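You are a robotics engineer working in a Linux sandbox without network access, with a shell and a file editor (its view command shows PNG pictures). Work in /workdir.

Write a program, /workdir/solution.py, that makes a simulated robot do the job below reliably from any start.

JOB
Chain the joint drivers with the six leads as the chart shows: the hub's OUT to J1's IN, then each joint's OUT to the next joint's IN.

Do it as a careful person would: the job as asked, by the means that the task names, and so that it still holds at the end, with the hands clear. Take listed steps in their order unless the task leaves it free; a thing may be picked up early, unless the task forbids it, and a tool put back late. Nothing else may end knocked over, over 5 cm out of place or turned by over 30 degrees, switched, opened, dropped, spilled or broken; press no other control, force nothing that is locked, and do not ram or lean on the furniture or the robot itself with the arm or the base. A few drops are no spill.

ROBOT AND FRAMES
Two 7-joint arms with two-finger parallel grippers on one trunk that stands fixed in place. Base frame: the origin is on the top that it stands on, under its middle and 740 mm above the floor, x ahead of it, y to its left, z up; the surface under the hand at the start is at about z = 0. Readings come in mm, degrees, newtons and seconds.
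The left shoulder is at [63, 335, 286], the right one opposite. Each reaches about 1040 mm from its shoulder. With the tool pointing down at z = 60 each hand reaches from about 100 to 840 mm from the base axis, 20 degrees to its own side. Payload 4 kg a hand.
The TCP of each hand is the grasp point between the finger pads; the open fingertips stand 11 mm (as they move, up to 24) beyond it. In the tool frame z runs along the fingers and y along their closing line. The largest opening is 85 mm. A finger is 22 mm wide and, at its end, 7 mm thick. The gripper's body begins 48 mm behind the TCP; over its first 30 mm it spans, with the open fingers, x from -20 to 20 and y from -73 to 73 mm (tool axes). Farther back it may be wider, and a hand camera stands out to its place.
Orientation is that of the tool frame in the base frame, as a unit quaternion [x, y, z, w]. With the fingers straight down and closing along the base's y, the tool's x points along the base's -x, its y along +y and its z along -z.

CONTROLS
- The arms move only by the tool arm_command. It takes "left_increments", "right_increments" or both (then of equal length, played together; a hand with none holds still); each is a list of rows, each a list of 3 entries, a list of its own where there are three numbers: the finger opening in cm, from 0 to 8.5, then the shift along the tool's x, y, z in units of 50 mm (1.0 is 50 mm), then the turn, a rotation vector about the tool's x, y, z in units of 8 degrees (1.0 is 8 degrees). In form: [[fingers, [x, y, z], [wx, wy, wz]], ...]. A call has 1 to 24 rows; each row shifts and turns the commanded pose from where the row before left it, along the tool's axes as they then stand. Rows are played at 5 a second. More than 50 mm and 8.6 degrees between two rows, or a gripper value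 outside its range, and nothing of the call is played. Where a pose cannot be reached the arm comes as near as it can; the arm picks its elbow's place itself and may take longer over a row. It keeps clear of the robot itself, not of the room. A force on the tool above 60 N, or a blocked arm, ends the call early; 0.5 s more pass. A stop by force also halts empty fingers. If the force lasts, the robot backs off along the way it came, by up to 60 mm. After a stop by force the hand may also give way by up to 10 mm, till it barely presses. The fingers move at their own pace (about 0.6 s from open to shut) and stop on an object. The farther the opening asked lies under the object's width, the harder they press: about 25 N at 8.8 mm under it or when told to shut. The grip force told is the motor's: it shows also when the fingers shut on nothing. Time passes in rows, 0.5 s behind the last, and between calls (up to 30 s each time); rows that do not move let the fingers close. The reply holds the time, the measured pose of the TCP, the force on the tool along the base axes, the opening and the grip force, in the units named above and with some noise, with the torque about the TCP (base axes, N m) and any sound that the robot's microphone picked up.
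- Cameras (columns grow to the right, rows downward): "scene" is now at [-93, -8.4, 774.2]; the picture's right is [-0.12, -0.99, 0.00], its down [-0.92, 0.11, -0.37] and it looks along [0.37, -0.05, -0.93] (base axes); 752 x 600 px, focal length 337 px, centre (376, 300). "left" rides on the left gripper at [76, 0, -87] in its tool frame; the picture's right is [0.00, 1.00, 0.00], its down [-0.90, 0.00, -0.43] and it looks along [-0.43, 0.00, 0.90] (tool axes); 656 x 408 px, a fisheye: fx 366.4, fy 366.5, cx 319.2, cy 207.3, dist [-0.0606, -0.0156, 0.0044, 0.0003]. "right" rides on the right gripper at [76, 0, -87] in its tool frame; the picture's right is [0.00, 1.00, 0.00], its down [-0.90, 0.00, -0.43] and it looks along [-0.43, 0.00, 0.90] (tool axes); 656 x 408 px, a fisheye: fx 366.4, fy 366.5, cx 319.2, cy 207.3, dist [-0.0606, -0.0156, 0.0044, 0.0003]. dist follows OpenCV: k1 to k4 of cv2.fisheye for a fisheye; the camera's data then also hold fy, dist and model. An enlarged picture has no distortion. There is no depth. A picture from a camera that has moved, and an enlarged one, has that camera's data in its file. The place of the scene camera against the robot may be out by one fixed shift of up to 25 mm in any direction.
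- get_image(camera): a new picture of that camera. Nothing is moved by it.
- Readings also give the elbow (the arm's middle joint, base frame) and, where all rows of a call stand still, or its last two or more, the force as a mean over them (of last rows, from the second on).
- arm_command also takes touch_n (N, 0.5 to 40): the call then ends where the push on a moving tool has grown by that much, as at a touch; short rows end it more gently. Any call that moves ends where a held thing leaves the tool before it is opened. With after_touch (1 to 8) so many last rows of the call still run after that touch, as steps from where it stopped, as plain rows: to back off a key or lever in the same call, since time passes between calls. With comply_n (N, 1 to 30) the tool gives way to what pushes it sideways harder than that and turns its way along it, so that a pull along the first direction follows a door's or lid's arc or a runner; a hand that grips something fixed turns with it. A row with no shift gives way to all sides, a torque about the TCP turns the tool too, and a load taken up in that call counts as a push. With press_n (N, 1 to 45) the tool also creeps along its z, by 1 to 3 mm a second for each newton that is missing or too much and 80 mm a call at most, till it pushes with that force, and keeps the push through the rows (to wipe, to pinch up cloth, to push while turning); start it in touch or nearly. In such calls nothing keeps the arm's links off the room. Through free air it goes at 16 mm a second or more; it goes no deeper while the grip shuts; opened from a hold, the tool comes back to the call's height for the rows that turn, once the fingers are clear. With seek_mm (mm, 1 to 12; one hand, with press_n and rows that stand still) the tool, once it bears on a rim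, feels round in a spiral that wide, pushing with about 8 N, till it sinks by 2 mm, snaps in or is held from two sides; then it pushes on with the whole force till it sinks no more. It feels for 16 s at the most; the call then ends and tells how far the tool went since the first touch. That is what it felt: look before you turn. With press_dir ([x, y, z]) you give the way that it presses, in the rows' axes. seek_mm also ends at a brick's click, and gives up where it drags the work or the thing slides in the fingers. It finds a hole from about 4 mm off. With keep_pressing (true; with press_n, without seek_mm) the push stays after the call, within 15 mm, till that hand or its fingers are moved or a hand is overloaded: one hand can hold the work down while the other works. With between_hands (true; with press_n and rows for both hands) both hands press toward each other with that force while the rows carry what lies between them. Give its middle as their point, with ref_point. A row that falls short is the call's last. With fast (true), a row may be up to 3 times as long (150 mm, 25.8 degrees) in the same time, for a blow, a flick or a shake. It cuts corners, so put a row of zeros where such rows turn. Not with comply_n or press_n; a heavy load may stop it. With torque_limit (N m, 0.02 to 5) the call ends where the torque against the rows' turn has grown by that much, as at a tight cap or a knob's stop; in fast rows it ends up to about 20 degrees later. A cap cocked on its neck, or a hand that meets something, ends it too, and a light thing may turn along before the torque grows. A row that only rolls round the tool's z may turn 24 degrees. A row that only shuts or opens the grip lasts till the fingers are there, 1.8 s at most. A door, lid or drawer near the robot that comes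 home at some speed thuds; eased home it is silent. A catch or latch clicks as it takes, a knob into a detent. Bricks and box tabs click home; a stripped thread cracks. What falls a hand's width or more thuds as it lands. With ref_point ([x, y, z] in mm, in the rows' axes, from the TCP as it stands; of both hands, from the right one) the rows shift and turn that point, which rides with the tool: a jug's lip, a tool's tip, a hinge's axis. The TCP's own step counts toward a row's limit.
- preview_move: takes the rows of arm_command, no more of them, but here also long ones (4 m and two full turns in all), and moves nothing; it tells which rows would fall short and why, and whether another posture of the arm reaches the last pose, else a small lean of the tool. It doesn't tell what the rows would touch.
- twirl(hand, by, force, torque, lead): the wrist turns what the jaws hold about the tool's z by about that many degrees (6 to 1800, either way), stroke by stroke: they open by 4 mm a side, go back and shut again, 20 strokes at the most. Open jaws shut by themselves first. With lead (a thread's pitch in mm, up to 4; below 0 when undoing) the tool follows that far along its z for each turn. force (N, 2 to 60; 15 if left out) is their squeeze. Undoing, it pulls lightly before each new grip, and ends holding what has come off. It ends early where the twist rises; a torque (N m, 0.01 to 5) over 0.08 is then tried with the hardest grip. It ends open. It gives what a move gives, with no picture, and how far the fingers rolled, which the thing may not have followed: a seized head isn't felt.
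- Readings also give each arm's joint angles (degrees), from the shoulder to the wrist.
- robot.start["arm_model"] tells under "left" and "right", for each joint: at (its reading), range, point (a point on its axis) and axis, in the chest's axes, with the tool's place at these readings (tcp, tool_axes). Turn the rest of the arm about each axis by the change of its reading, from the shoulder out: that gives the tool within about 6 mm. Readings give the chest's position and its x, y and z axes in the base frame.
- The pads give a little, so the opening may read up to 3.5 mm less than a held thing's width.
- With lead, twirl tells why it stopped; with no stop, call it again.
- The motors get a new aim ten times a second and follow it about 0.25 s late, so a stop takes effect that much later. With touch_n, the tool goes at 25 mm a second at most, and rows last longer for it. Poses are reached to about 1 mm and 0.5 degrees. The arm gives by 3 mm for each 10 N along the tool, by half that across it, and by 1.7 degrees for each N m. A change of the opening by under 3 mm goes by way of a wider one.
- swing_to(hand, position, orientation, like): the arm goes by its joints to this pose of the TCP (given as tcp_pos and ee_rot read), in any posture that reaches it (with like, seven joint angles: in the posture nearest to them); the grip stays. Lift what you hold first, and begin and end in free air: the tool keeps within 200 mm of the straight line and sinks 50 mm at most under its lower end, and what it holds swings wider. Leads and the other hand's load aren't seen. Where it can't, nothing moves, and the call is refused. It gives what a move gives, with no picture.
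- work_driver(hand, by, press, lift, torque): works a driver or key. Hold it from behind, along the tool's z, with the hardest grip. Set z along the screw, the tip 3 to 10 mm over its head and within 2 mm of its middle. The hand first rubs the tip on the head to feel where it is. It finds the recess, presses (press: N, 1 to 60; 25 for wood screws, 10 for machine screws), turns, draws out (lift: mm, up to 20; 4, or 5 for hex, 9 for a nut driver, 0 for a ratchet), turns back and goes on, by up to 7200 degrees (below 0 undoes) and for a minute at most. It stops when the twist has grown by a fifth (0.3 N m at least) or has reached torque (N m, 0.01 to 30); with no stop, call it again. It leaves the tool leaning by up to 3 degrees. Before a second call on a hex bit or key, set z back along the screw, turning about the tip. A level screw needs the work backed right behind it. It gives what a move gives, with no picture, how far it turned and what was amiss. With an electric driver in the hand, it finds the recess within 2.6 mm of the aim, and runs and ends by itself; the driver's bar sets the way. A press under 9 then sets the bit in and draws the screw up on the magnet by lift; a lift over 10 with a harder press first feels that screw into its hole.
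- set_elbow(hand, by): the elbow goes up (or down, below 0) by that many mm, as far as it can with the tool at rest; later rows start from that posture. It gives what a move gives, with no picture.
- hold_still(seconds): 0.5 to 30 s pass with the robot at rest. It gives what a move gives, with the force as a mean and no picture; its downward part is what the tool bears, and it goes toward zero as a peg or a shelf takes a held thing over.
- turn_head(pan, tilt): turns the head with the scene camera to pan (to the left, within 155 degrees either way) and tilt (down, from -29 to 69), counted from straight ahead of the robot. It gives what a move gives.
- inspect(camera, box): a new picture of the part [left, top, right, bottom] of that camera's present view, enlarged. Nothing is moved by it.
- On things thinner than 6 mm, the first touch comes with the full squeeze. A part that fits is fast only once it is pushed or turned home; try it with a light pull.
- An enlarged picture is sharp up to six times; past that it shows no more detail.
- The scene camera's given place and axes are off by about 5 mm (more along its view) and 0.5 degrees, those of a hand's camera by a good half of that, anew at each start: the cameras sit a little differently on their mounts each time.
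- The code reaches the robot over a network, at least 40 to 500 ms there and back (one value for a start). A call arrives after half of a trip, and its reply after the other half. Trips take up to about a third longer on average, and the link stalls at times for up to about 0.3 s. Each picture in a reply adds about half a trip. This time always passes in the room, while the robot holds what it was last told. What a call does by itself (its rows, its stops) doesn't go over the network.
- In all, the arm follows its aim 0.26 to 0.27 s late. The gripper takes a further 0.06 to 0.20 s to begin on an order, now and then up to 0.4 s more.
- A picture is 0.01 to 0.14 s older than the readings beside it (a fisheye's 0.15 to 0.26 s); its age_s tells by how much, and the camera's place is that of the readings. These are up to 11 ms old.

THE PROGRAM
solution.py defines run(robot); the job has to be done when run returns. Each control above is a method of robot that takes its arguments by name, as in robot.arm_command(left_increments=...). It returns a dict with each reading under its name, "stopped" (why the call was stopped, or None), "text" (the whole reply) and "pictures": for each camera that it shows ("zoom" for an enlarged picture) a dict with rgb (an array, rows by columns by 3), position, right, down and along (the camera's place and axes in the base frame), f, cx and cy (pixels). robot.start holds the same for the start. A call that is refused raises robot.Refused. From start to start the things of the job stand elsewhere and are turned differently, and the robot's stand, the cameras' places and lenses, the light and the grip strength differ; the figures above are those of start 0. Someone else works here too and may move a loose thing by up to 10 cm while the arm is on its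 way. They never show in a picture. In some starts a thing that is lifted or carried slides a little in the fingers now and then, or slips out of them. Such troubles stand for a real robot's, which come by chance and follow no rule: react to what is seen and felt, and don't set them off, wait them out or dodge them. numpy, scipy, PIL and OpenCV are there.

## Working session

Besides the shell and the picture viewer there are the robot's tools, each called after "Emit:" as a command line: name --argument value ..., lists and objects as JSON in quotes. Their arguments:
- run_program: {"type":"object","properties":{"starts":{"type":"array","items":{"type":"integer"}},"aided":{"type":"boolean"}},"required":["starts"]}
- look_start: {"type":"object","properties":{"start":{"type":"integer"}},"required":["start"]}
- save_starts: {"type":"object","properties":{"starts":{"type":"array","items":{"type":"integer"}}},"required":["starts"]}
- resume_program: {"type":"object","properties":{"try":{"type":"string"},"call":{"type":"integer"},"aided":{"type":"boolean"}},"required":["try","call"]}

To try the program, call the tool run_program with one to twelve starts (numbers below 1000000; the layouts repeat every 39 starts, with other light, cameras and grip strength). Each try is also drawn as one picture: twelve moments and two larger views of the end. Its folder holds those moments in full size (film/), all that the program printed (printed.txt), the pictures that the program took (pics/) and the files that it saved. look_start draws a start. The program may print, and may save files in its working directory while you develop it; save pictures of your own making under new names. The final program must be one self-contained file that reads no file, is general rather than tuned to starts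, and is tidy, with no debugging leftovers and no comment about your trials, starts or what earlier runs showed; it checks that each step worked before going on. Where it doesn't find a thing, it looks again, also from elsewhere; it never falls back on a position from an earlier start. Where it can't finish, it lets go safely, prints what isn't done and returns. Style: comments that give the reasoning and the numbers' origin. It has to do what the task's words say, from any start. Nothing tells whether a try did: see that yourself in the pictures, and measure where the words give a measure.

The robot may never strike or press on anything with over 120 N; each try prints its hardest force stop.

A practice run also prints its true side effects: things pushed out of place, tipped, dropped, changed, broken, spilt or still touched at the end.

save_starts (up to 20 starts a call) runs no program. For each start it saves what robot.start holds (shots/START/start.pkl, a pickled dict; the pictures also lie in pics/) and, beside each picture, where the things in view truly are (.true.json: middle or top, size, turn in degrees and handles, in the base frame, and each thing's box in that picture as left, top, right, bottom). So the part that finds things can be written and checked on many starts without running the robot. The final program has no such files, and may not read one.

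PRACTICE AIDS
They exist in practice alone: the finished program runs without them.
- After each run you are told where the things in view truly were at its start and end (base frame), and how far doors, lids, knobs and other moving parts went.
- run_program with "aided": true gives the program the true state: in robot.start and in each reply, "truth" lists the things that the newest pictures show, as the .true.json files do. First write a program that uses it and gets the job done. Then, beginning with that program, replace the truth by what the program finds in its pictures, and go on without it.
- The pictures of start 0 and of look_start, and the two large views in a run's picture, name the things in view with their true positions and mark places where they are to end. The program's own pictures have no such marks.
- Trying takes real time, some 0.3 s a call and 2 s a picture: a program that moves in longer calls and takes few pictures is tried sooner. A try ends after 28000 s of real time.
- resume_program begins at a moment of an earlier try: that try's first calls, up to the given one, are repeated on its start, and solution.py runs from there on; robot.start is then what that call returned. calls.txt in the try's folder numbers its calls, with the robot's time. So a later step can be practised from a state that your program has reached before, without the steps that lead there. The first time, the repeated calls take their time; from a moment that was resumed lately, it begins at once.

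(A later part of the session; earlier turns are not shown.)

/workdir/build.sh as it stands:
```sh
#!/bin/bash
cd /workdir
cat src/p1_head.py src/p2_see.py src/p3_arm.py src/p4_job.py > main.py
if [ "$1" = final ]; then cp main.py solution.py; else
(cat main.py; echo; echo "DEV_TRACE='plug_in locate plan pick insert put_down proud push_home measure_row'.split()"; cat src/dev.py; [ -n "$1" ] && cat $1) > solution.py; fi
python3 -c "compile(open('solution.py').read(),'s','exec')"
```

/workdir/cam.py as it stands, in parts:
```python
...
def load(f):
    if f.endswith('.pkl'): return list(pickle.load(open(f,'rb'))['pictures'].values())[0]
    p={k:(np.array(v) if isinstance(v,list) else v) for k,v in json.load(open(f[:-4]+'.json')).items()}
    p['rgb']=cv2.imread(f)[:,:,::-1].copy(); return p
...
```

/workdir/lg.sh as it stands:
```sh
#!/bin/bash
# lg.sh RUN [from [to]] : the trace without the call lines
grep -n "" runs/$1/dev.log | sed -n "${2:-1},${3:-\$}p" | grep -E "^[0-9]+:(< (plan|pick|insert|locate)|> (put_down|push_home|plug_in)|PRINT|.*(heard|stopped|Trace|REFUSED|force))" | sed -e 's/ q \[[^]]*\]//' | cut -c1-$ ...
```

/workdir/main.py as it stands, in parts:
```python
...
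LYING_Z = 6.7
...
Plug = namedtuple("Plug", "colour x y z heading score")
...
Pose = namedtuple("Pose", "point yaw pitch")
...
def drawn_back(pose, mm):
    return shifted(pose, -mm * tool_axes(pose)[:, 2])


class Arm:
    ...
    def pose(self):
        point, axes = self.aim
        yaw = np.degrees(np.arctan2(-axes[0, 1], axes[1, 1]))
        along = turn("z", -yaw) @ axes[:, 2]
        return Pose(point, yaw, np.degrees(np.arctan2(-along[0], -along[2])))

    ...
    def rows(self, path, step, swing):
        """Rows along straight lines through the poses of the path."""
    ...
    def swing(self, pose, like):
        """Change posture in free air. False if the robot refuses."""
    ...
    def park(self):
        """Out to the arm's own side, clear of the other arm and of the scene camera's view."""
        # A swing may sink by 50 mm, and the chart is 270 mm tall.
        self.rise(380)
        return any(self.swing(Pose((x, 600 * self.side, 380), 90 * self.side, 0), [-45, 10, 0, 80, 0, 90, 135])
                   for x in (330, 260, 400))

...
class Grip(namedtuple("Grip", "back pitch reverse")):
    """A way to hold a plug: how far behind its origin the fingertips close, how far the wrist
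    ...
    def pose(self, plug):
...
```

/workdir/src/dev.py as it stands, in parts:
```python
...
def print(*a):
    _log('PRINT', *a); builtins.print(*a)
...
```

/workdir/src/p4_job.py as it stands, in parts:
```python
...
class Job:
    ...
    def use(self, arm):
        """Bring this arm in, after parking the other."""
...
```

```bash
cd /workdir && grep -n -A8 "> insert" runs/012_start0/dev.log | head -24 | cut -c1-220; W=150 ./lg.sh 012_start1 | sed -n 36,62p
```

```text
47:> insert G(17, 0, False) [J1 IN]
48-   #38 t82 arm_c r  [233.3  44.6  61.5] F [-0.1 -0.2 -0.6] w 15.3 q [ 65  35  -1 111   1  34 114]  
49-   #39 t85 arm_c r {'press_n': 22} [250.9  44.4  63. ] F [-22.3  -1.    7.3] w 14.7 q [ 60  36  -2 109   1  37 117]  heard: snap
50-< insert True
51-   #40 t88 arm_c r  [250.8  44.4  63. ] F [-0.4  0.5  0.8] w 21.7 q [ 60  36  -3 109   1  37 117]  
52-   #41 t90 arm_c r  [263.9  44.2 142.9] F [0.1 0.3 0.1] w 21.7 q [ 58  27  -4 105   2  48 117]  
53-   #42 t91 arm_c r  [253.2  43.8 142.8] F [ 0.5  0.5 -0.1] w 21.7 q [ 60  27  -2 105   0  49 118]  
54-   #43 preview r every row is in reach
55-   #44 t94 arm_c r  [257.   44.1 149.6] F [ 0.   0.1 -0.5] w 85.1 q [ 61  26  -2 104   1  50 117]  
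--
81:> insert G(17, 0, False) [HUB OUT]
82-   #60 t121 arm_c r  [234.1 198.8  62.5] F [-0.5 -0.1  0.5] w 15.3 q [ 71  48  -1  81   1  52 108]  
83-   #61 t124 arm_c r {'press_n': 22} [251.8 198.4  62.2] F [-23.3  -6.3   4.9] w 15.3 q [ 68  49  -3  78   1  54 110]  heard: snap
84-< insert True
85-   #62 t126 arm_c r  [251.7 198.4  62.1] F [ 0.6 -0.3  0.3] w 22.2 q [ 68  49  -3  78   1  54 110]  
86-   #63 t129 arm_c r  [269.5 196.9 142.8] F [ 0.6  0.3 -0.1] w 22.2 q [ 66  43  -4  75   2  62 110]  
87-   #64 t130 arm_c r  [253.9 198.9 140.7] F [-0.9 -0.3 -0.3] w 22.2 q [ 67  43  -3  74   0  63 111]  
88-   #65 preview r every row is in reach
89-   #66 t132 arm_c r  [257.  199.2 149.5] F [0.8 0.1 0.6] w 85.0 q [ 69  42  -2  74   2  64 109]  
--
113:> insert G(17, 0, False) [J2 IN]
114-   #80 t157 arm_c r  [232.5 130.6  62.4] F [ 0.1  0.5 -0.8] w 15.1 q [ 66  42  -5  96   5  43 107]  
115-   #81 t160 arm_c r {'press_n': 22} [249.9 130.2  62. ] F [-21.4  -1.5   3.8] w 14.6 q [ 62  43  -7  93   4  45 110]  heard: snap
116-< insert True
227:< pick None
231:> plug_in [[J2 OUT] [J3 IN]]
237:< locate [[blu(213.1,44.9,7,h35.0,s0.89)] _]
241:< plan M(9.0 right blu(213.1,44.9,7,h35.0,s0.89) ('J2', 'OUT') G(23, -10, False) True)
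248:   #172 t246 arm_c r {'touch_n': 6} [195.6  33.2  34.3] F [0.5 0.1 3. ] w 22.6 stopped in row 9 (right hand): the force on the tool changed by as 
249:< pick None
253:> plug_in [[J2 OUT] [J3 IN]]
259:< locate [[blu(215.9,47.0,7,h35.5,s0.88)] _]
263:< plan M(15.4 right blu(215.9,47.0,7,h35.5,s0.88) ('J2', 'OUT') G(23, -10, False) True)
273:   #189 t266 arm_c r {'touch_n': 6} [189.5  22.6  32.5] F [ 3.3 -0.3  3.4] w 15.4 stopped in row 5 (right hand): the force on the tool changed by 
274:< pick M(15.4 right blu(188.3,26.4,10,h34.8,s0.84) ('J2', 'OUT') G(23, -10, False) True)
279:   #193 t274 arm_c r {'press_n': 22} [240.1  93.8  61.3] F [-22.9  -1.1   2.6] w 14.8  heard: snap
280:< insert True
290:> plug_in [[J3 OUT] [J4 IN]]
296:< locate [[yel(199.3,-136.2,7,h-29.0,s0.56)] _]
309:< plan M(3.1 left yel(199.3,-136.2,7,h-29.0,s0.56) ('J3', 'OUT') G(17, 0, False) True)
316:   #220 t312 arm_c l {'touch_n': 6} [ 184.8 -127.1   40.5] F [1.6 0.5 2.3] w 21.8 stopped in row 8 (left hand): the force on the tool changed by a
317:< pick None
321:> plug_in [[J3 OUT] [J4 IN]]
327:< locate [[yel(213.8,-129.8,7,h-18.5,s0.57)] _]
331:< plan M(7.8 left yel(213.8,-129.8,7,h-18.5,s0.57) ('J3', 'OUT') G(14, -10, False) True)
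336:< pick None
341:> plug_in [[J3 OUT] [J4 IN]]
346:< locate [[yel(212.6,-129.7,7,h-15.5,s0.51)] _]
350:< plan M(10.7 left yel(212.6,-129.7,7,h-15.5,s0.51) ('J3', 'OUT') G(23, 0, False) True)
357:   #245 t343 arm_c l {'touch_n': 6} [ 188.1 -127.3   40.6] F [-0.3 -0.2  3.3] w 21.8 stopped in row 8 (left hand): the force on the tool changed b
358:< pick None
```

```bash
cd /workdir && W=190 ./lg.sh 012_start25 | grep -v "snap$" | tail -32 | head -24; python3 -c "
import cv2,numpy as np
ims=[cv2.resize(cv2.imread(f'runs/012_start{s}/end.png'),(760,550),interpolation=cv2.INTER_AREA) for s in (0,1,25,36)]
cv2.imwrite('tmp/m.png',np.vstack([np.hstack(ims[i:i+2]) for i in (0,2)]))
"
```

```text
153:< pick M(0.5 right whi(220.7,71.8,7,h-11.2,s0.90) ('J1', 'OUT') G(17, 0, False) True)
159:< insert True
169:> plug_in [[J2 OUT] [J3 IN]]
175:< locate [[blu(199.0,2.8,7,h3.0,s0.99) blu(201.0,-49.6,7,h1.5,s0.98)] _]
179:< plan M(0.6 right blu(201.0,-49.6,7,h1.5,s0.98) ('J3', 'IN') G(17, 0, False) True)
188:< pick M(0.6 right blu(200.5,-49.6,7,h2.2,s0.91) ('J3', 'IN') G(17, 0, False) True)
193:< insert True
203:> plug_in [[J2 OUT] [J3 IN]]
209:< locate [[blu(202.9,6.6,7,h37.0,s0.98)] _]
213:< plan M(0.7 right blu(202.9,6.6,7,h37.0,s0.98) ('J2', 'OUT') G(17, 0, False) True)
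221:< pick M(0.7 right blu(203.2,6.7,7,h36.2,s0.97) ('J2', 'OUT') G(17, 0, False) True)
227:< insert True
237:> plug_in [[J3 OUT] [J4 IN]]
243:< locate [[yel(233.0,-82.0,7,h0.0,s0.84) yel(232.0,-134.5,7,h0.0,s0.82)] _]
247:< plan M(1.0 right yel(233.0,-82.0,7,h0.0,s0.84) ('J4', 'IN') G(14, -10, False) True)
258:< pick M(1.0 right yel(205.0,-81.6,10,h-0.8,s0.63) ('J4', 'IN') G(14, -10, False) True)
259:   #178 t246 arm_c r  [209.  -65.2  95.3] F [ 1.1  0.  -0.4] w 0.0 stopped in row 8 (right hand): the held thing left the tool; the commanded pose is now the measured one stopped in row 
263:> plug_in [[J3 OUT] [J4 IN]]
268:< locate [[yel(213.4,-67.8,7,h9.5,s0.85) yel(231.5,-134.8,7,h0.0,s0.81)] _]
272:< plan M(0.5 right yel(213.4,-67.8,7,h9.5,s0.85) ('J4', 'IN') G(17, 0, False) True)
279:< pick M(0.5 right yel(213.7,-66.7,7,h10.2,s0.85) ('J4', 'IN') G(17, 0, False) True)
284:< insert True
294:> plug_in [[J3 OUT] [J4 IN]]
300:< locate [[yel(233.0,-136.5,7,h-14.0,s0.88)] _]
```

View /workdir/tmp/m.png

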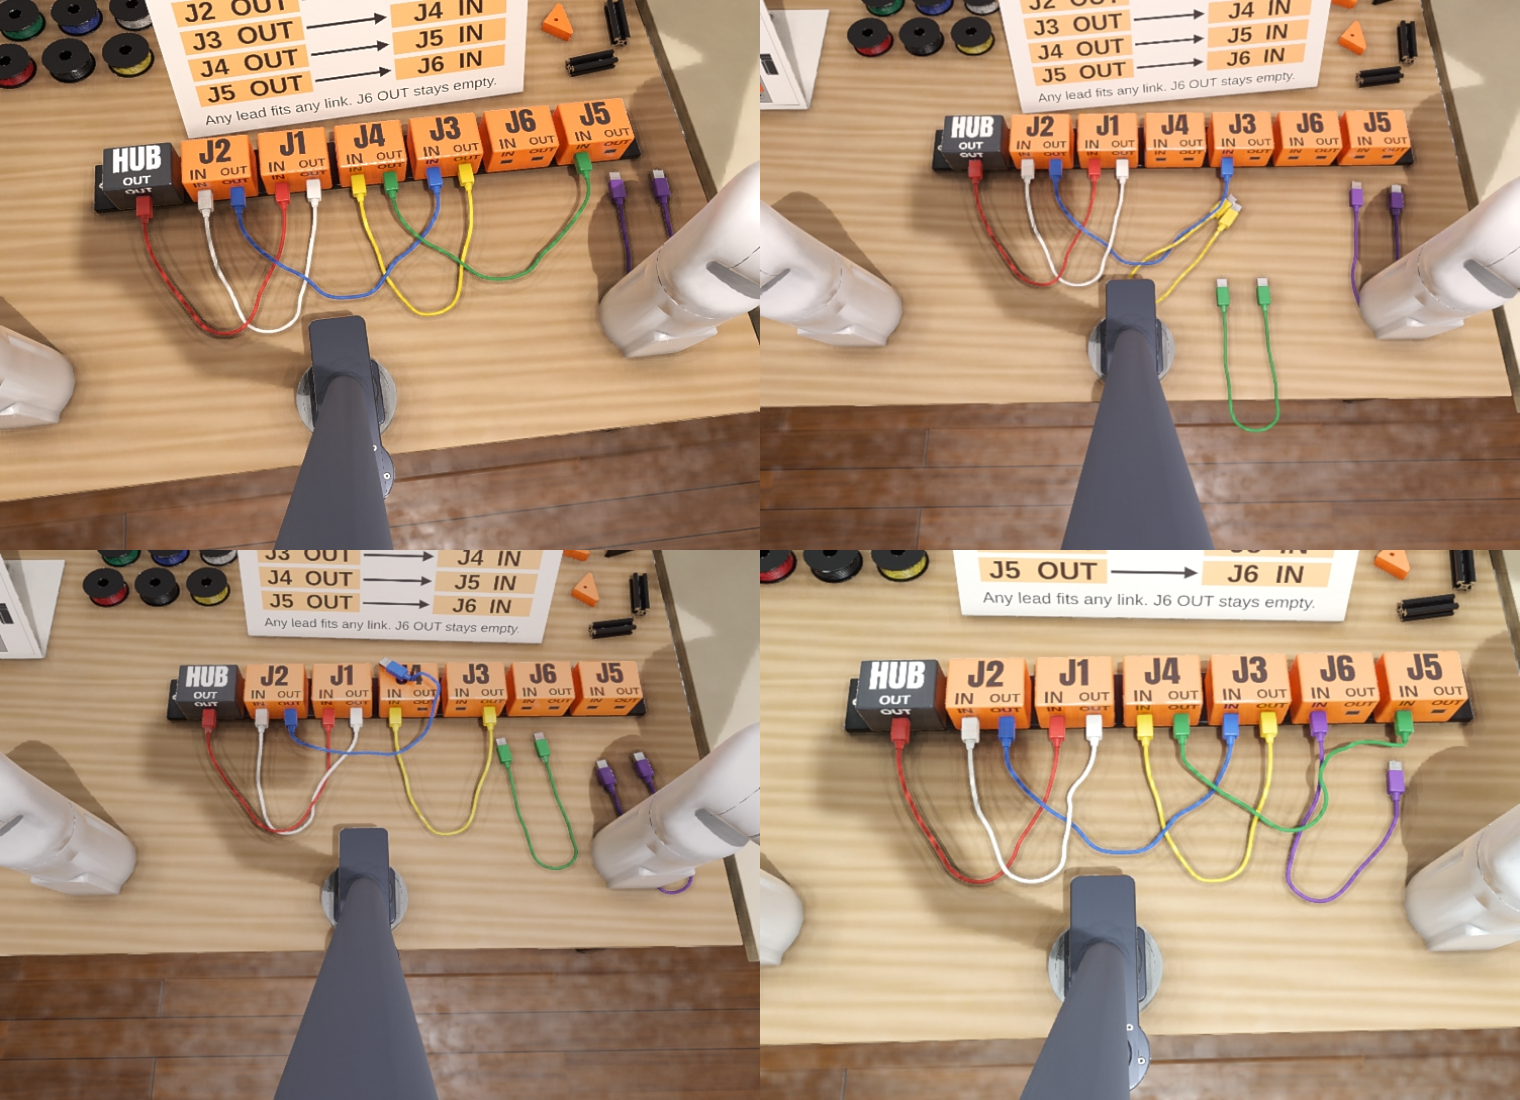

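```bash
cd /workdir && sed -n 300,326p runs/012_start25/dev.log | sed -e 's/ q \[[^]]*\]//' | cut -c1-260; echo; W=130 ./lg.sh 012_start36 | grep -E "plan|insert F|pop|pick None|force" | tail -36
```

```text
< locate [[yel(233.0,-136.5,7,h-14.0,s0.88)] _]
> plan [yel(233.0,-136.5,7,h-14.0,s0.88)] _ [[J3 OUT] [J4 IN]]
   #204 preview r every row is in reach
   #205 preview r every row is in reach
< plan M(8.1 right yel(233.0,-136.5,7,h-14.0,s0.88) ('J3', 'OUT') G(23, 0, False) True)
> pick M(8.1 right yel(233.0,-136.5,7,h-14.0,s0.88) ('J3', 'OUT') G(23, 0, False) True)
   #206 t281 arm_c r  [ 210.6 -128.2  107.3] F [-0.5  0.6 -0.6] w 22.2  
   #207 t282 arm_c r  [ 211.4 -130.6  108.6] F [ 0.1  0.2 -0.5] w 22.2  
   #208 get_image {'camera': 'right'}
   #209 t284 arm_c r  [ 209.7 -129.3   65.3] F [ 0.2 -1.1  1.1] w 22.2  
   #210 t285 arm_c r  [ 209.9 -130.6   63.3] F [-0.5  0.  -0.7] w 22.2  
   #211 t288 arm_c r {'touch_n': 6} [ 212.6 -131.    26.4] F [-0.7  0.3  0.2] w 22.2  
   #212 t288 arm_c r {'touch_n': 6} [ 209.4 -129.7   29.2] F [-0.1 -0.4 -0.6] w 22.2  
   #213 t290 arm_c r  [ 209.5 -129.6   29.1] F [-0.1  0.4 -0.1] w 14.7  
   #214 t292 arm_c r {'touch_n': 6} [ 174.7 -121.8   32.1] F [ 1.1 -1.  -1.4] w 14.7  
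< pick M(8.1 right yel(198.2,-127.3,10,h-14.0,s0.79) ('J3', 'OUT') G(23, 0, False) True)
   #215 t295 arm_c r  [ 225.2 -163.1   62.6] F [0.1 0.1 0.8] w 14.7  
   #216 t296 arm_c r  [ 226.9 -163.5   62.1] F [0.  0.9 0.2] w 14.7  
> insert G(23, 0, False) [J3 OUT]
   #217 t297 arm_c r  [ 226.9 -163.5   62.1] F [-0.9  0.5  0.1] w 14.7  
   #218 t300 arm_c r {'press_n': 22} [ 243.  -164.3   62.3] F [-21.9   5.7   4.5] w 14.7  heard: snap
< insert True
   #219 t302 arm_c r  [ 242.6 -164.2   62.3] F [-1.3 -0.9 -0.4] w 21.8  
   #220 t306 arm_c r  [ 234.2 -164.3  107.3] F [ -4.5   3.1 -14.7] w 24.0 stopped in row 8 (right hand): the force on the tool passed its limit at 61 N (the readings are from after the stop); the commanded pose is now the measured one stops so far: 1, the hard
   #221 t307 arm_c r  [ 234.1 -163.7  118.9] F [-2.5  0.8 -2.1] w 22.5  heard: pop / stops so far: 1, the hardest at 61 N
   #222 preview r every row is in reach
   #223 t308 arm_c r  [ 258.3 -130.7  155. ] F [ 0.2 -0.7  0.4] w 85.0  stops so far: 1, the hardest at 61 N

273:< pick None
286:< plan M(10.7 left blu(195.9,31.1,7,h44.5,s0.84) ('J2', 'OUT') G(14, -10, False) True)
292:   #188 t331 arm_c l {'touch_n': 6} [182.8  14.8  39. ] F [0.3 0.2 4.4] w 21.7 stopped in row 8 (left hand): the force on the 
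293:< pick None
306:< plan M(13.0 left blu(195.8,31.2,7,h46.0,s0.86) ('J2', 'OUT') G(23, 10, False) True)
312:   #200 t349 arm_c l {'touch_n': 6} [185.1  17.6  39.6] F [1.8 0.3 4.5] w 22.5 stopped in row 8 (left hand): the force on the 
313:< pick None
326:< plan M(15.8 left blu(194.0,33.0,7,h47.5,s0.83) ('J2', 'OUT') G(14, -20, False) True)
330:< pick None
342:< plan M(17.3 left blu(194.3,33.1,7,h47.5,s0.85) ('J2', 'OUT') G(40, 20, False) False)
353:   #223 t388 arm_c l  [187.8  92.7  35.9] F [-1.8  1.5 -2.1] w 4.6  heard: pop
394:< plan M(17.4 left whi(244.9,1.9,7,h-17.0,s0.81) ('J1', 'OUT') G(40, -10, False) False)
407:   #255 t434 arm_c l {'touch_n': 5} [141.5  85.   30. ] F [-0.9  0.8  1.9] w 3.7 stopped in row 4 (left hand): the force on th
422:< plan M(2.0 left whi(189.5,79.8,7,h0.0,s0.69) ('J1', 'OUT') G(17, 0, False) True)
444:< insert False
475:< plan M(2.1 left whi(222.6,5.4,7,h-21.5,s0.90) ('J1', 'OUT') G(20, -10, False) True)
506:< plan M(2.2 left blu(172.8,117.5,7,h61.5,s0.87) ('J2', 'OUT') G(17, 0, False) True)
537:< plan M(0.6 left yel(190.3,-150.0,7,h1.5,s0.84) ('J3', 'OUT') G(17, 0, False) True)
568:< plan M(1.3 left yel(203.2,-80.4,7,h29.0,s0.79) ('J4', 'IN') G(14, -10, False) True)
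601:< plan M(1.2 left gre(125.6,-164.5,7,h3.0,s0.94) ('J4', 'OUT') G(17, 0, False) True)
633:< plan M(1.2 left gre(140.2,-235.6,7,h-63.0,s0.89) ('J5', 'IN') G(17, 0, False) True)
680:< plan M(11.4 left pur(190.8,-297.1,7,h-17.0,s0.84) ('J6', 'IN') G(14, 20, False) False)
687:   #441 t762 arm_c l {'touch_n': 6} [ 181.3 -291.9   30.3] F [ 2.4 -0.4  1.2] w 15.3 stopped in row 4 (left hand): the force o
695:   #447 t774 arm_c l  [ 248.7 -244.9  103.9] F [ 0.5  0.  -0.2] w 22.0  heard: pop
754:< plan M(2.5 left gre(226.7,-301.1,7,h-27.5,s0.92) ('J5', 'IN') G(17, 0, False) True)
793:< plan M(12.1 right pur(177.0,-348.5,7,h-24.5,s0.85) ('J5', 'OUT') G(14, 30, False) False)
829:< plan M(10.1 left pur(187.0,-307.3,7,h0.0,s0.85) ('J5', 'OUT') G(14, 20, False) False)
867:< plan M(12.7 right pur(190.5,-356.1,7,h-15.5,s0.84) ('J5', 'OUT') G(17, 30, False) False)
903:< plan M(10.4 left pur(185.5,-308.6,7,h-1.5,s0.89) ('J5', 'OUT') G(14, 20, False) False)
940:< plan M(12.1 right pur(190.5,-356.2,7,h-12.5,s0.84) ('J5', 'OUT') G(14, 30, False) False)
977:< plan M(10.4 left pur(186.5,-308.8,7,h0.0,s0.87) ('J5', 'OUT') G(14, 20, False) False)
1014:< plan M(11.9 right pur(190.9,-354.2,7,h-9.0,s0.82) ('J5', 'OUT') G(14, 30, False) False)
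1049:< plan M(4.5 left pur(229.5,-273.3,7,h-17.0,s0.92) ('J6', 'IN') G(20, 0, False) True)
1093:< plan M(12.1 right pur(194.2,-314.6,7,h-15.5,s0.87) ('J5', 'OUT') G(20, 30, False) False)
1132:< plan M(12.9 right pur(187.8,-361.7,7,h-29.5,s0.81) ('J5', 'OUT') G(23, 30, False) False)
1172:< plan M(16.2 left pur(209.6,-325.4,7,h-11.0,s0.87) ('J5', 'OUT') G(40, 20, False) False)
```

```bash
cd /workdir && cat > mo.py <<'EOF'
import sys,cv2,numpy as np,glob,re
# mo.py RUN n n n ... : montage of the pictures taken at these dev.log call numbers (nearest later picture)
run=sys.argv[1]
log=[int(m.group(1)) for m in re.finditer(r'#(\d+) (?:get_image|inspect)',open(f'runs/{run}/dev.log').read())]
pics=[f for f in sorted(glob.glob(f'runs/{run}/pics/*.png'),key=lambda f:int(f.split('/')[-1].split('_')[0])) if not f.split('/')[-1].startswith('000')]
ims=[]
for n in map(int,sys.argv[2:]):
    i=next(i for i,k in enumerate(log) if k>=n)
    im=cv2.resize(cv2.imread(pics[i]),(656,408),interpolation=cv2.INTER_AREA); cv2.putText(im,f'#{log[i]}',(5,400),0,0.7,(0,255,0),2); ims.append(im); print(log[i],pics[i])
if len(ims)%2: ims.append(ims[0]*0)
cv2.imwrite('tmp/m.png',np.vstack([np.hstack(ims[i:i+2]) for i in range(0,len(ims),2)]))
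EOF
python3 mo.py 012_start25 166 172 203 208; sed -n 340,356p runs/012_start36/dev.log | sed -e 's/ q \[[^]]*\]//' | cut -c1-150;  sed -n 680,697p runs/012_start36/dev.log | sed -e 's/ q \[[^]]*\]//' | cut -c1-150
```

```text
166 runs/012_start25/pics/194_right.png
183 runs/012_start25/pics/213_right.png
203 runs/012_start25/pics/235_right.png
208 runs/012_start25/pics/240_right.png
> plan [blu(194.3,33.1,7,h47.5,s0.85)] _ [[J2 OUT] [J3 IN]]
   #215 preview l every row is in reach
< plan M(17.3 left blu(194.3,33.1,7,h47.5,s0.85) ('J2', 'OUT') G(40, 20, False) False)
> pick M(17.3 left blu(194.3,33.1,7,h47.5,s0.85) ('J2', 'OUT') G(40, 20, False) False)
   #216 t373 arm_c l  [190.   30.4 103.1] F [0.  0.4 0.4] w 22.3  
   #217 get_image {'camera': 'left'}
   #218 t376 arm_c l  [180.9  18.3  60. ] F [-0.8 -0.3  0.4] w 22.3  
   #219 t379 arm_c l {'touch_n': 6} [173.8   8.8  29.1] F [1.5 0.9 3.1] w 22.3  
   #220 t381 arm_c l  [172.7   8.7  29.4] F [-0.5 -0.1  4.7] w 3.4  
< pick M(17.3 left blu(195.2,32.5,7,h48.2,s0.84) ('J2', 'OUT') G(40, 20, False) False)
> put_down M(17.3 left blu(195.2,32.5,7,h48.2,s0.84) ('J2', 'OUT') G(40, 20, False) False) _
   #221 preview l every row is in reach
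   #222 t386 arm_c l  [197.7  79.9  43.6] F [  4.8 -12.5   4.8] w 4.6  
   #223 t388 arm_c l  [187.8  92.7  35.9] F [-1.8  1.5 -2.1] w 4.6  heard: pop
   #224 t389 arm_c l {'touch_n': 5} [196.3  84.4  29.6] F [-1.4  0.1  4. ] w 4.6  
   #225 t390 arm_c l {'touch_n': 5} [194.   84.6  29.2] F [0.1 0.  3.6] w 4.6  
   #226 t392 arm_c l  [194.2  85.   28.1] F [ 0.1 -0.1  0.4] w 22.5  
< plan M(11.4 left pur(190.8,-297.1,7,h-17.0,s0.84) ('J6', 'IN') G(14, 20, False) False)
> pick M(11.4 left pur(190.8,-297.1,7,h-17.0,s0.84) ('J6', 'IN') G(14, 20, False) False)
   #436 t748 arm_c l  [ 212.  -302.   102.4] F [-0.7 -0.5 -0.2] w 22.3  
   #437 get_image {'camera': 'left'}
   #438 t751 arm_c l  [ 198.1 -297.1   61.3] F [ 0.2 -0.4  0.9] w 22.3  
   #439 t754 arm_c l {'touch_n': 6} [ 185.8 -293.1   27.5] F [0.2 0.2 0.9] w 22.3  
   #440 t760 arm_c l  [ 185.6 -293.3   28. ] F [ 0.7 -0.6  0.9] w 15.3  
   #441 t762 arm_c l {'touch_n': 6} [ 181.3 -291.9   30.3] F [ 2.4 -0.4  1.2] w 15.3 stopped in row 4 (left hand): the force on the tool changed by as
< pick M(11.4 left pur(166.1,-288.8,10,h-16.2,s0.89) ('J6', 'IN') G(14, 20, False) False)
> put_down M(11.4 left pur(166.1,-288.8,10,h-16.2,s0.89) ('J6', 'IN') G(14, 20, False) False) _
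   #442 preview l every row is in reach
   #443 t767 arm_c l  [ 218.2 -246.4   38. ] F [-0.4 -0.7  0.9] w 15.3  
   #444 t768 arm_c l  [ 221.6 -245.5   39.2] F [-0.6 -1.7  1.1] w 15.3  
   #445 t770 arm_c l {'touch_n': 5} [ 221.8 -246.1   29. ] F [-0.9 -1.5  1.5] w 15.3  
   #446 t772 arm_c l  [ 221.5 -245.6   28.7] F [-1.2  0.7  0. ] w 22.0  
   #447 t774 arm_c l  [ 248.7 -244.9  103.9] F [ 0.5  0.  -0.2] w 22.0  heard: pop
< put_down None
< plug_in None
```

View /workdir/tmp/m.png

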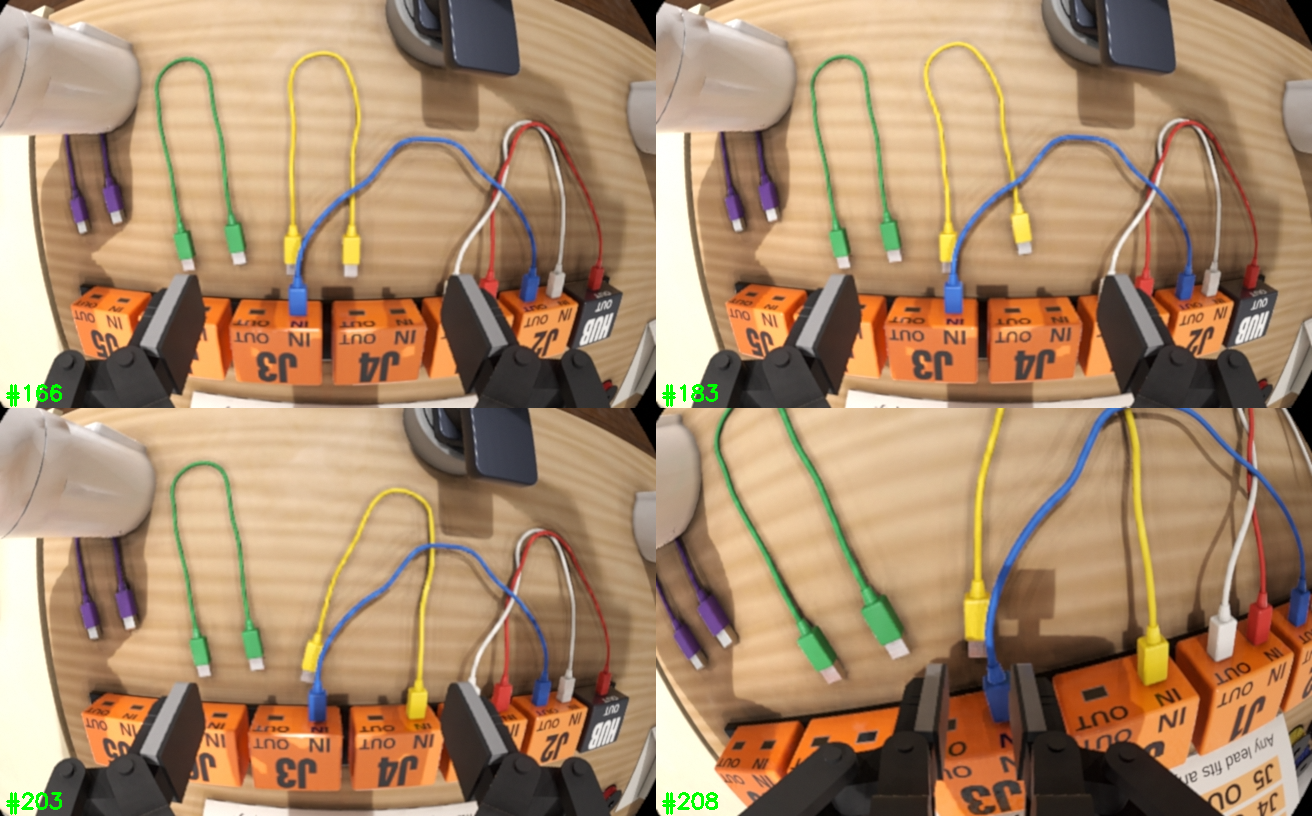

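```bash
cd /workdir && cat > tmp/exp_map.py <<'EOF'
def run(robot):
    job = Job(robot)
    R, L = job.arms
    out = open('map.txt', 'w')
    def code(arm, *path):
        t = robot.preview_move(**{f"{arm.hand}_increments": arm.rows(path, 2000, 100)})["text"]
        if 'fall short' not in t: return '#'
        if 'another posture' in t: return 'p'
        return 'o' if 'other arm' in t else 'b' if 'body' in t else '.'
    def scan(arm, combos, xs, ys, tag):
        for pitch, rev in combos:
            g = Grip(17, pitch, rev)
            via = g.pose(Plug(None, 260, -150 if arm is L else 0, 130, 0, 0))
            line = []
            for x in xs:
                line.append(''.join(code(arm, via, *[drawn_back(g.pose(Plug(None, x, y, LYING_Z, 0, 0)), mm) for mm in (50, 0)]) for y in ys))
            builtins.print(tag, arm.hand, pitch, int(rev), ' '.join(line), file=out, flush=True)
    L.park(); R.park()
    job.use(L)
    xs, ys = (120, 160, 200, 240), (-220, -260, -300, -340, -380, -420)
    scan(L, [(0, False), (20, False), (0, True)], xs, ys, 'A')
    ok = R.swing(Pose((63, -780, 380), -90, 0), [0, 25, 0, 80, 0, 75, 90]) or R.swing(Pose((100, -780, 380), -90, 0), [-90, 25, 0, 80, 0, 75, 90])
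    builtins.print(ok, job.readings['right_joint angles'], job.readings['right_elbow'], file=out)
    cv2.imwrite('parked.png', np.asarray(robot.get_image(camera='scene')['pictures']['scene']['rgb'])[:, :, ::-1])
    scan(L, [(0, False), (10, False), (20, False), (35, False), (0, True), (-10, True), (15, True)], xs, ys, 'B')
    R.aim = R.point, R.axes
    job.use(R)
    scan(R, [(20, False), (30, False), (45, False), (30, True)], xs, (-220, -260, -300, -340, -380, -440), 'R')
EOF
./build.sh tmp/exp_map.py
```

```text
(no output)
```

Emit:
run_program --starts '[0]'

```text
start 0: the program ran to its end; ended at 205 s after 357 calls; force stops 0; side effects: none; picture: runs/013_start0/film.png
truly, at the start (base frame, mm): red lead middle [40.0, 149.0, 6.0]; red plug middle [115.0, 219.0, 7.0], turned -66.0 degrees; red plug middle [147.0, 184.0, 7.0], turned -61.0 degrees; white lead middle [47.0, 111.0, 3.0]; white plug middle [157.0, 106.0, 7.0], turned -106.0 degrees; white plug middle [138.0, 59.0, 7.0], turned -99.0 degrees; blue lead middle [95.0, -31.0, 3.0]; blue plug middle [199.0, -1.0, 7.0], turned -88.0 degrees; blue plug middle [201.0, -53.0, 7.0], turned -88.0 degrees; yellow lead middle [74.0, -109.0, 3.0]; yellow plug middle [181.0, -95.0, 7.0], turned -97.0 degrees; yellow plug middle [175.0, -147.0, 7.0], turned -97.0 degrees; green lead middle [122.0, -219.0, 3.0]; green plug middle [228.0, -199.0, 7.0], turned -94.0 degrees; green plug middle [225.0, -251.0, 7.0], turned -94.0 degrees; purple lead middle [123.0, -362.0, 3.0]
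truly, at the end (base frame, mm): red lead middle [40.0, 149.0, 6.0]; red plug middle [115.0, 219.0, 7.0], turned -66.0 degrees; red plug middle [147.0, 184.0, 7.0], turned -61.0 degrees; white lead middle [47.0, 111.0, 3.0]; white plug middle [157.0, 106.0, 7.0], turned -106.0 degrees; white plug middle [138.0, 59.0, 7.0], turned -99.0 degrees; blue lead middle [95.0, -31.0, 3.0]; blue plug middle [199.0, -1.0, 7.0], turned -88.0 degrees; blue plug middle [201.0, -53.0, 7.0], turned -88.0 degrees; yellow lead middle [74.0, -109.0, 3.0]; yellow plug middle [181.0, -95.0, 7.0], turned -97.0 degrees; yellow plug middle [175.0, -147.0, 7.0], turned -97.0 degrees; green lead middle [122.0, -219.0, 3.0]; green plug middle [228.0, -199.0, 7.0], turned -94.0 degrees; green plug middle [225.0, -251.0, 7.0], turned -94.0 degrees; purple lead middle [123.0, -362.0, 3.0]
```

```bash
cd /workdir; cat runs/013_start0/map.txt; python3 - <<'EOF'
import pickle,json,glob,numpy as np
# all plug places in the 39 layouts
for s in range(39):
    pl={}
    for f in glob.glob(f'shots/{s}/pics/*.true.json')+glob.glob(f'shots/{s}/*.true.json'):
        t=json.load(open(f))
        if s==0 and not pl: print(type(t), str(t)[:300])
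        break
    break
EOF
```

```text
A left 0 0 #ooooo #ooooo #pbobo #####.
A left 20 0 #obboo ##bb.. ####.. ####..
A left 0 1 #ooobo #pbbbb #####. #####.
True [49.2, -50.2, 74.1, 71.9, 53.7, 113.4, 135.1] [-141.7, -577.1, 559.6]
B left 0 0 #ooooo #ooboo ##bbbo #####.
B left 10 0 #ooboo #bbbbb ##bb#. ####..
B left 20 0 #bbbbb ##bb.. ####.. ####..
B left 35 0 ##bb.. ####.. ###... ###...
B left 0 1 #bbbbb ##bbbo #####. #####.
B left -10 1 bbbbbo #bbbbo ##booo ###oo.
B left 15 1 #bbbb. #####. ####.. ####..
R right 20 0 .....b #..... ###### ######
R right 30 0 #.bbb# ###### ###### ######
R right 45 0 ###b## ###### ###### ######
R right 30 1 #....# ###### ###### ######
<class 'dict'> {'time_s': 0.0, 'things': [{'name': 'red lead', 'centre': [40.0, 149.0, 6.0], 'corners': [[-24.0, 127.0, 6.0], [-5.0, 96.0, 6.0], [128.0, 173.0, 7.0], [95.0, 210.0, 7.0]], 'top_z': 7.0, 'box': [268, 340, 322, 406]}, {'name': 'red plug', 'centre': [115.0, 219.0, 7.0], 'size': [15.0, 13.0, 48.0], 'yaw
```

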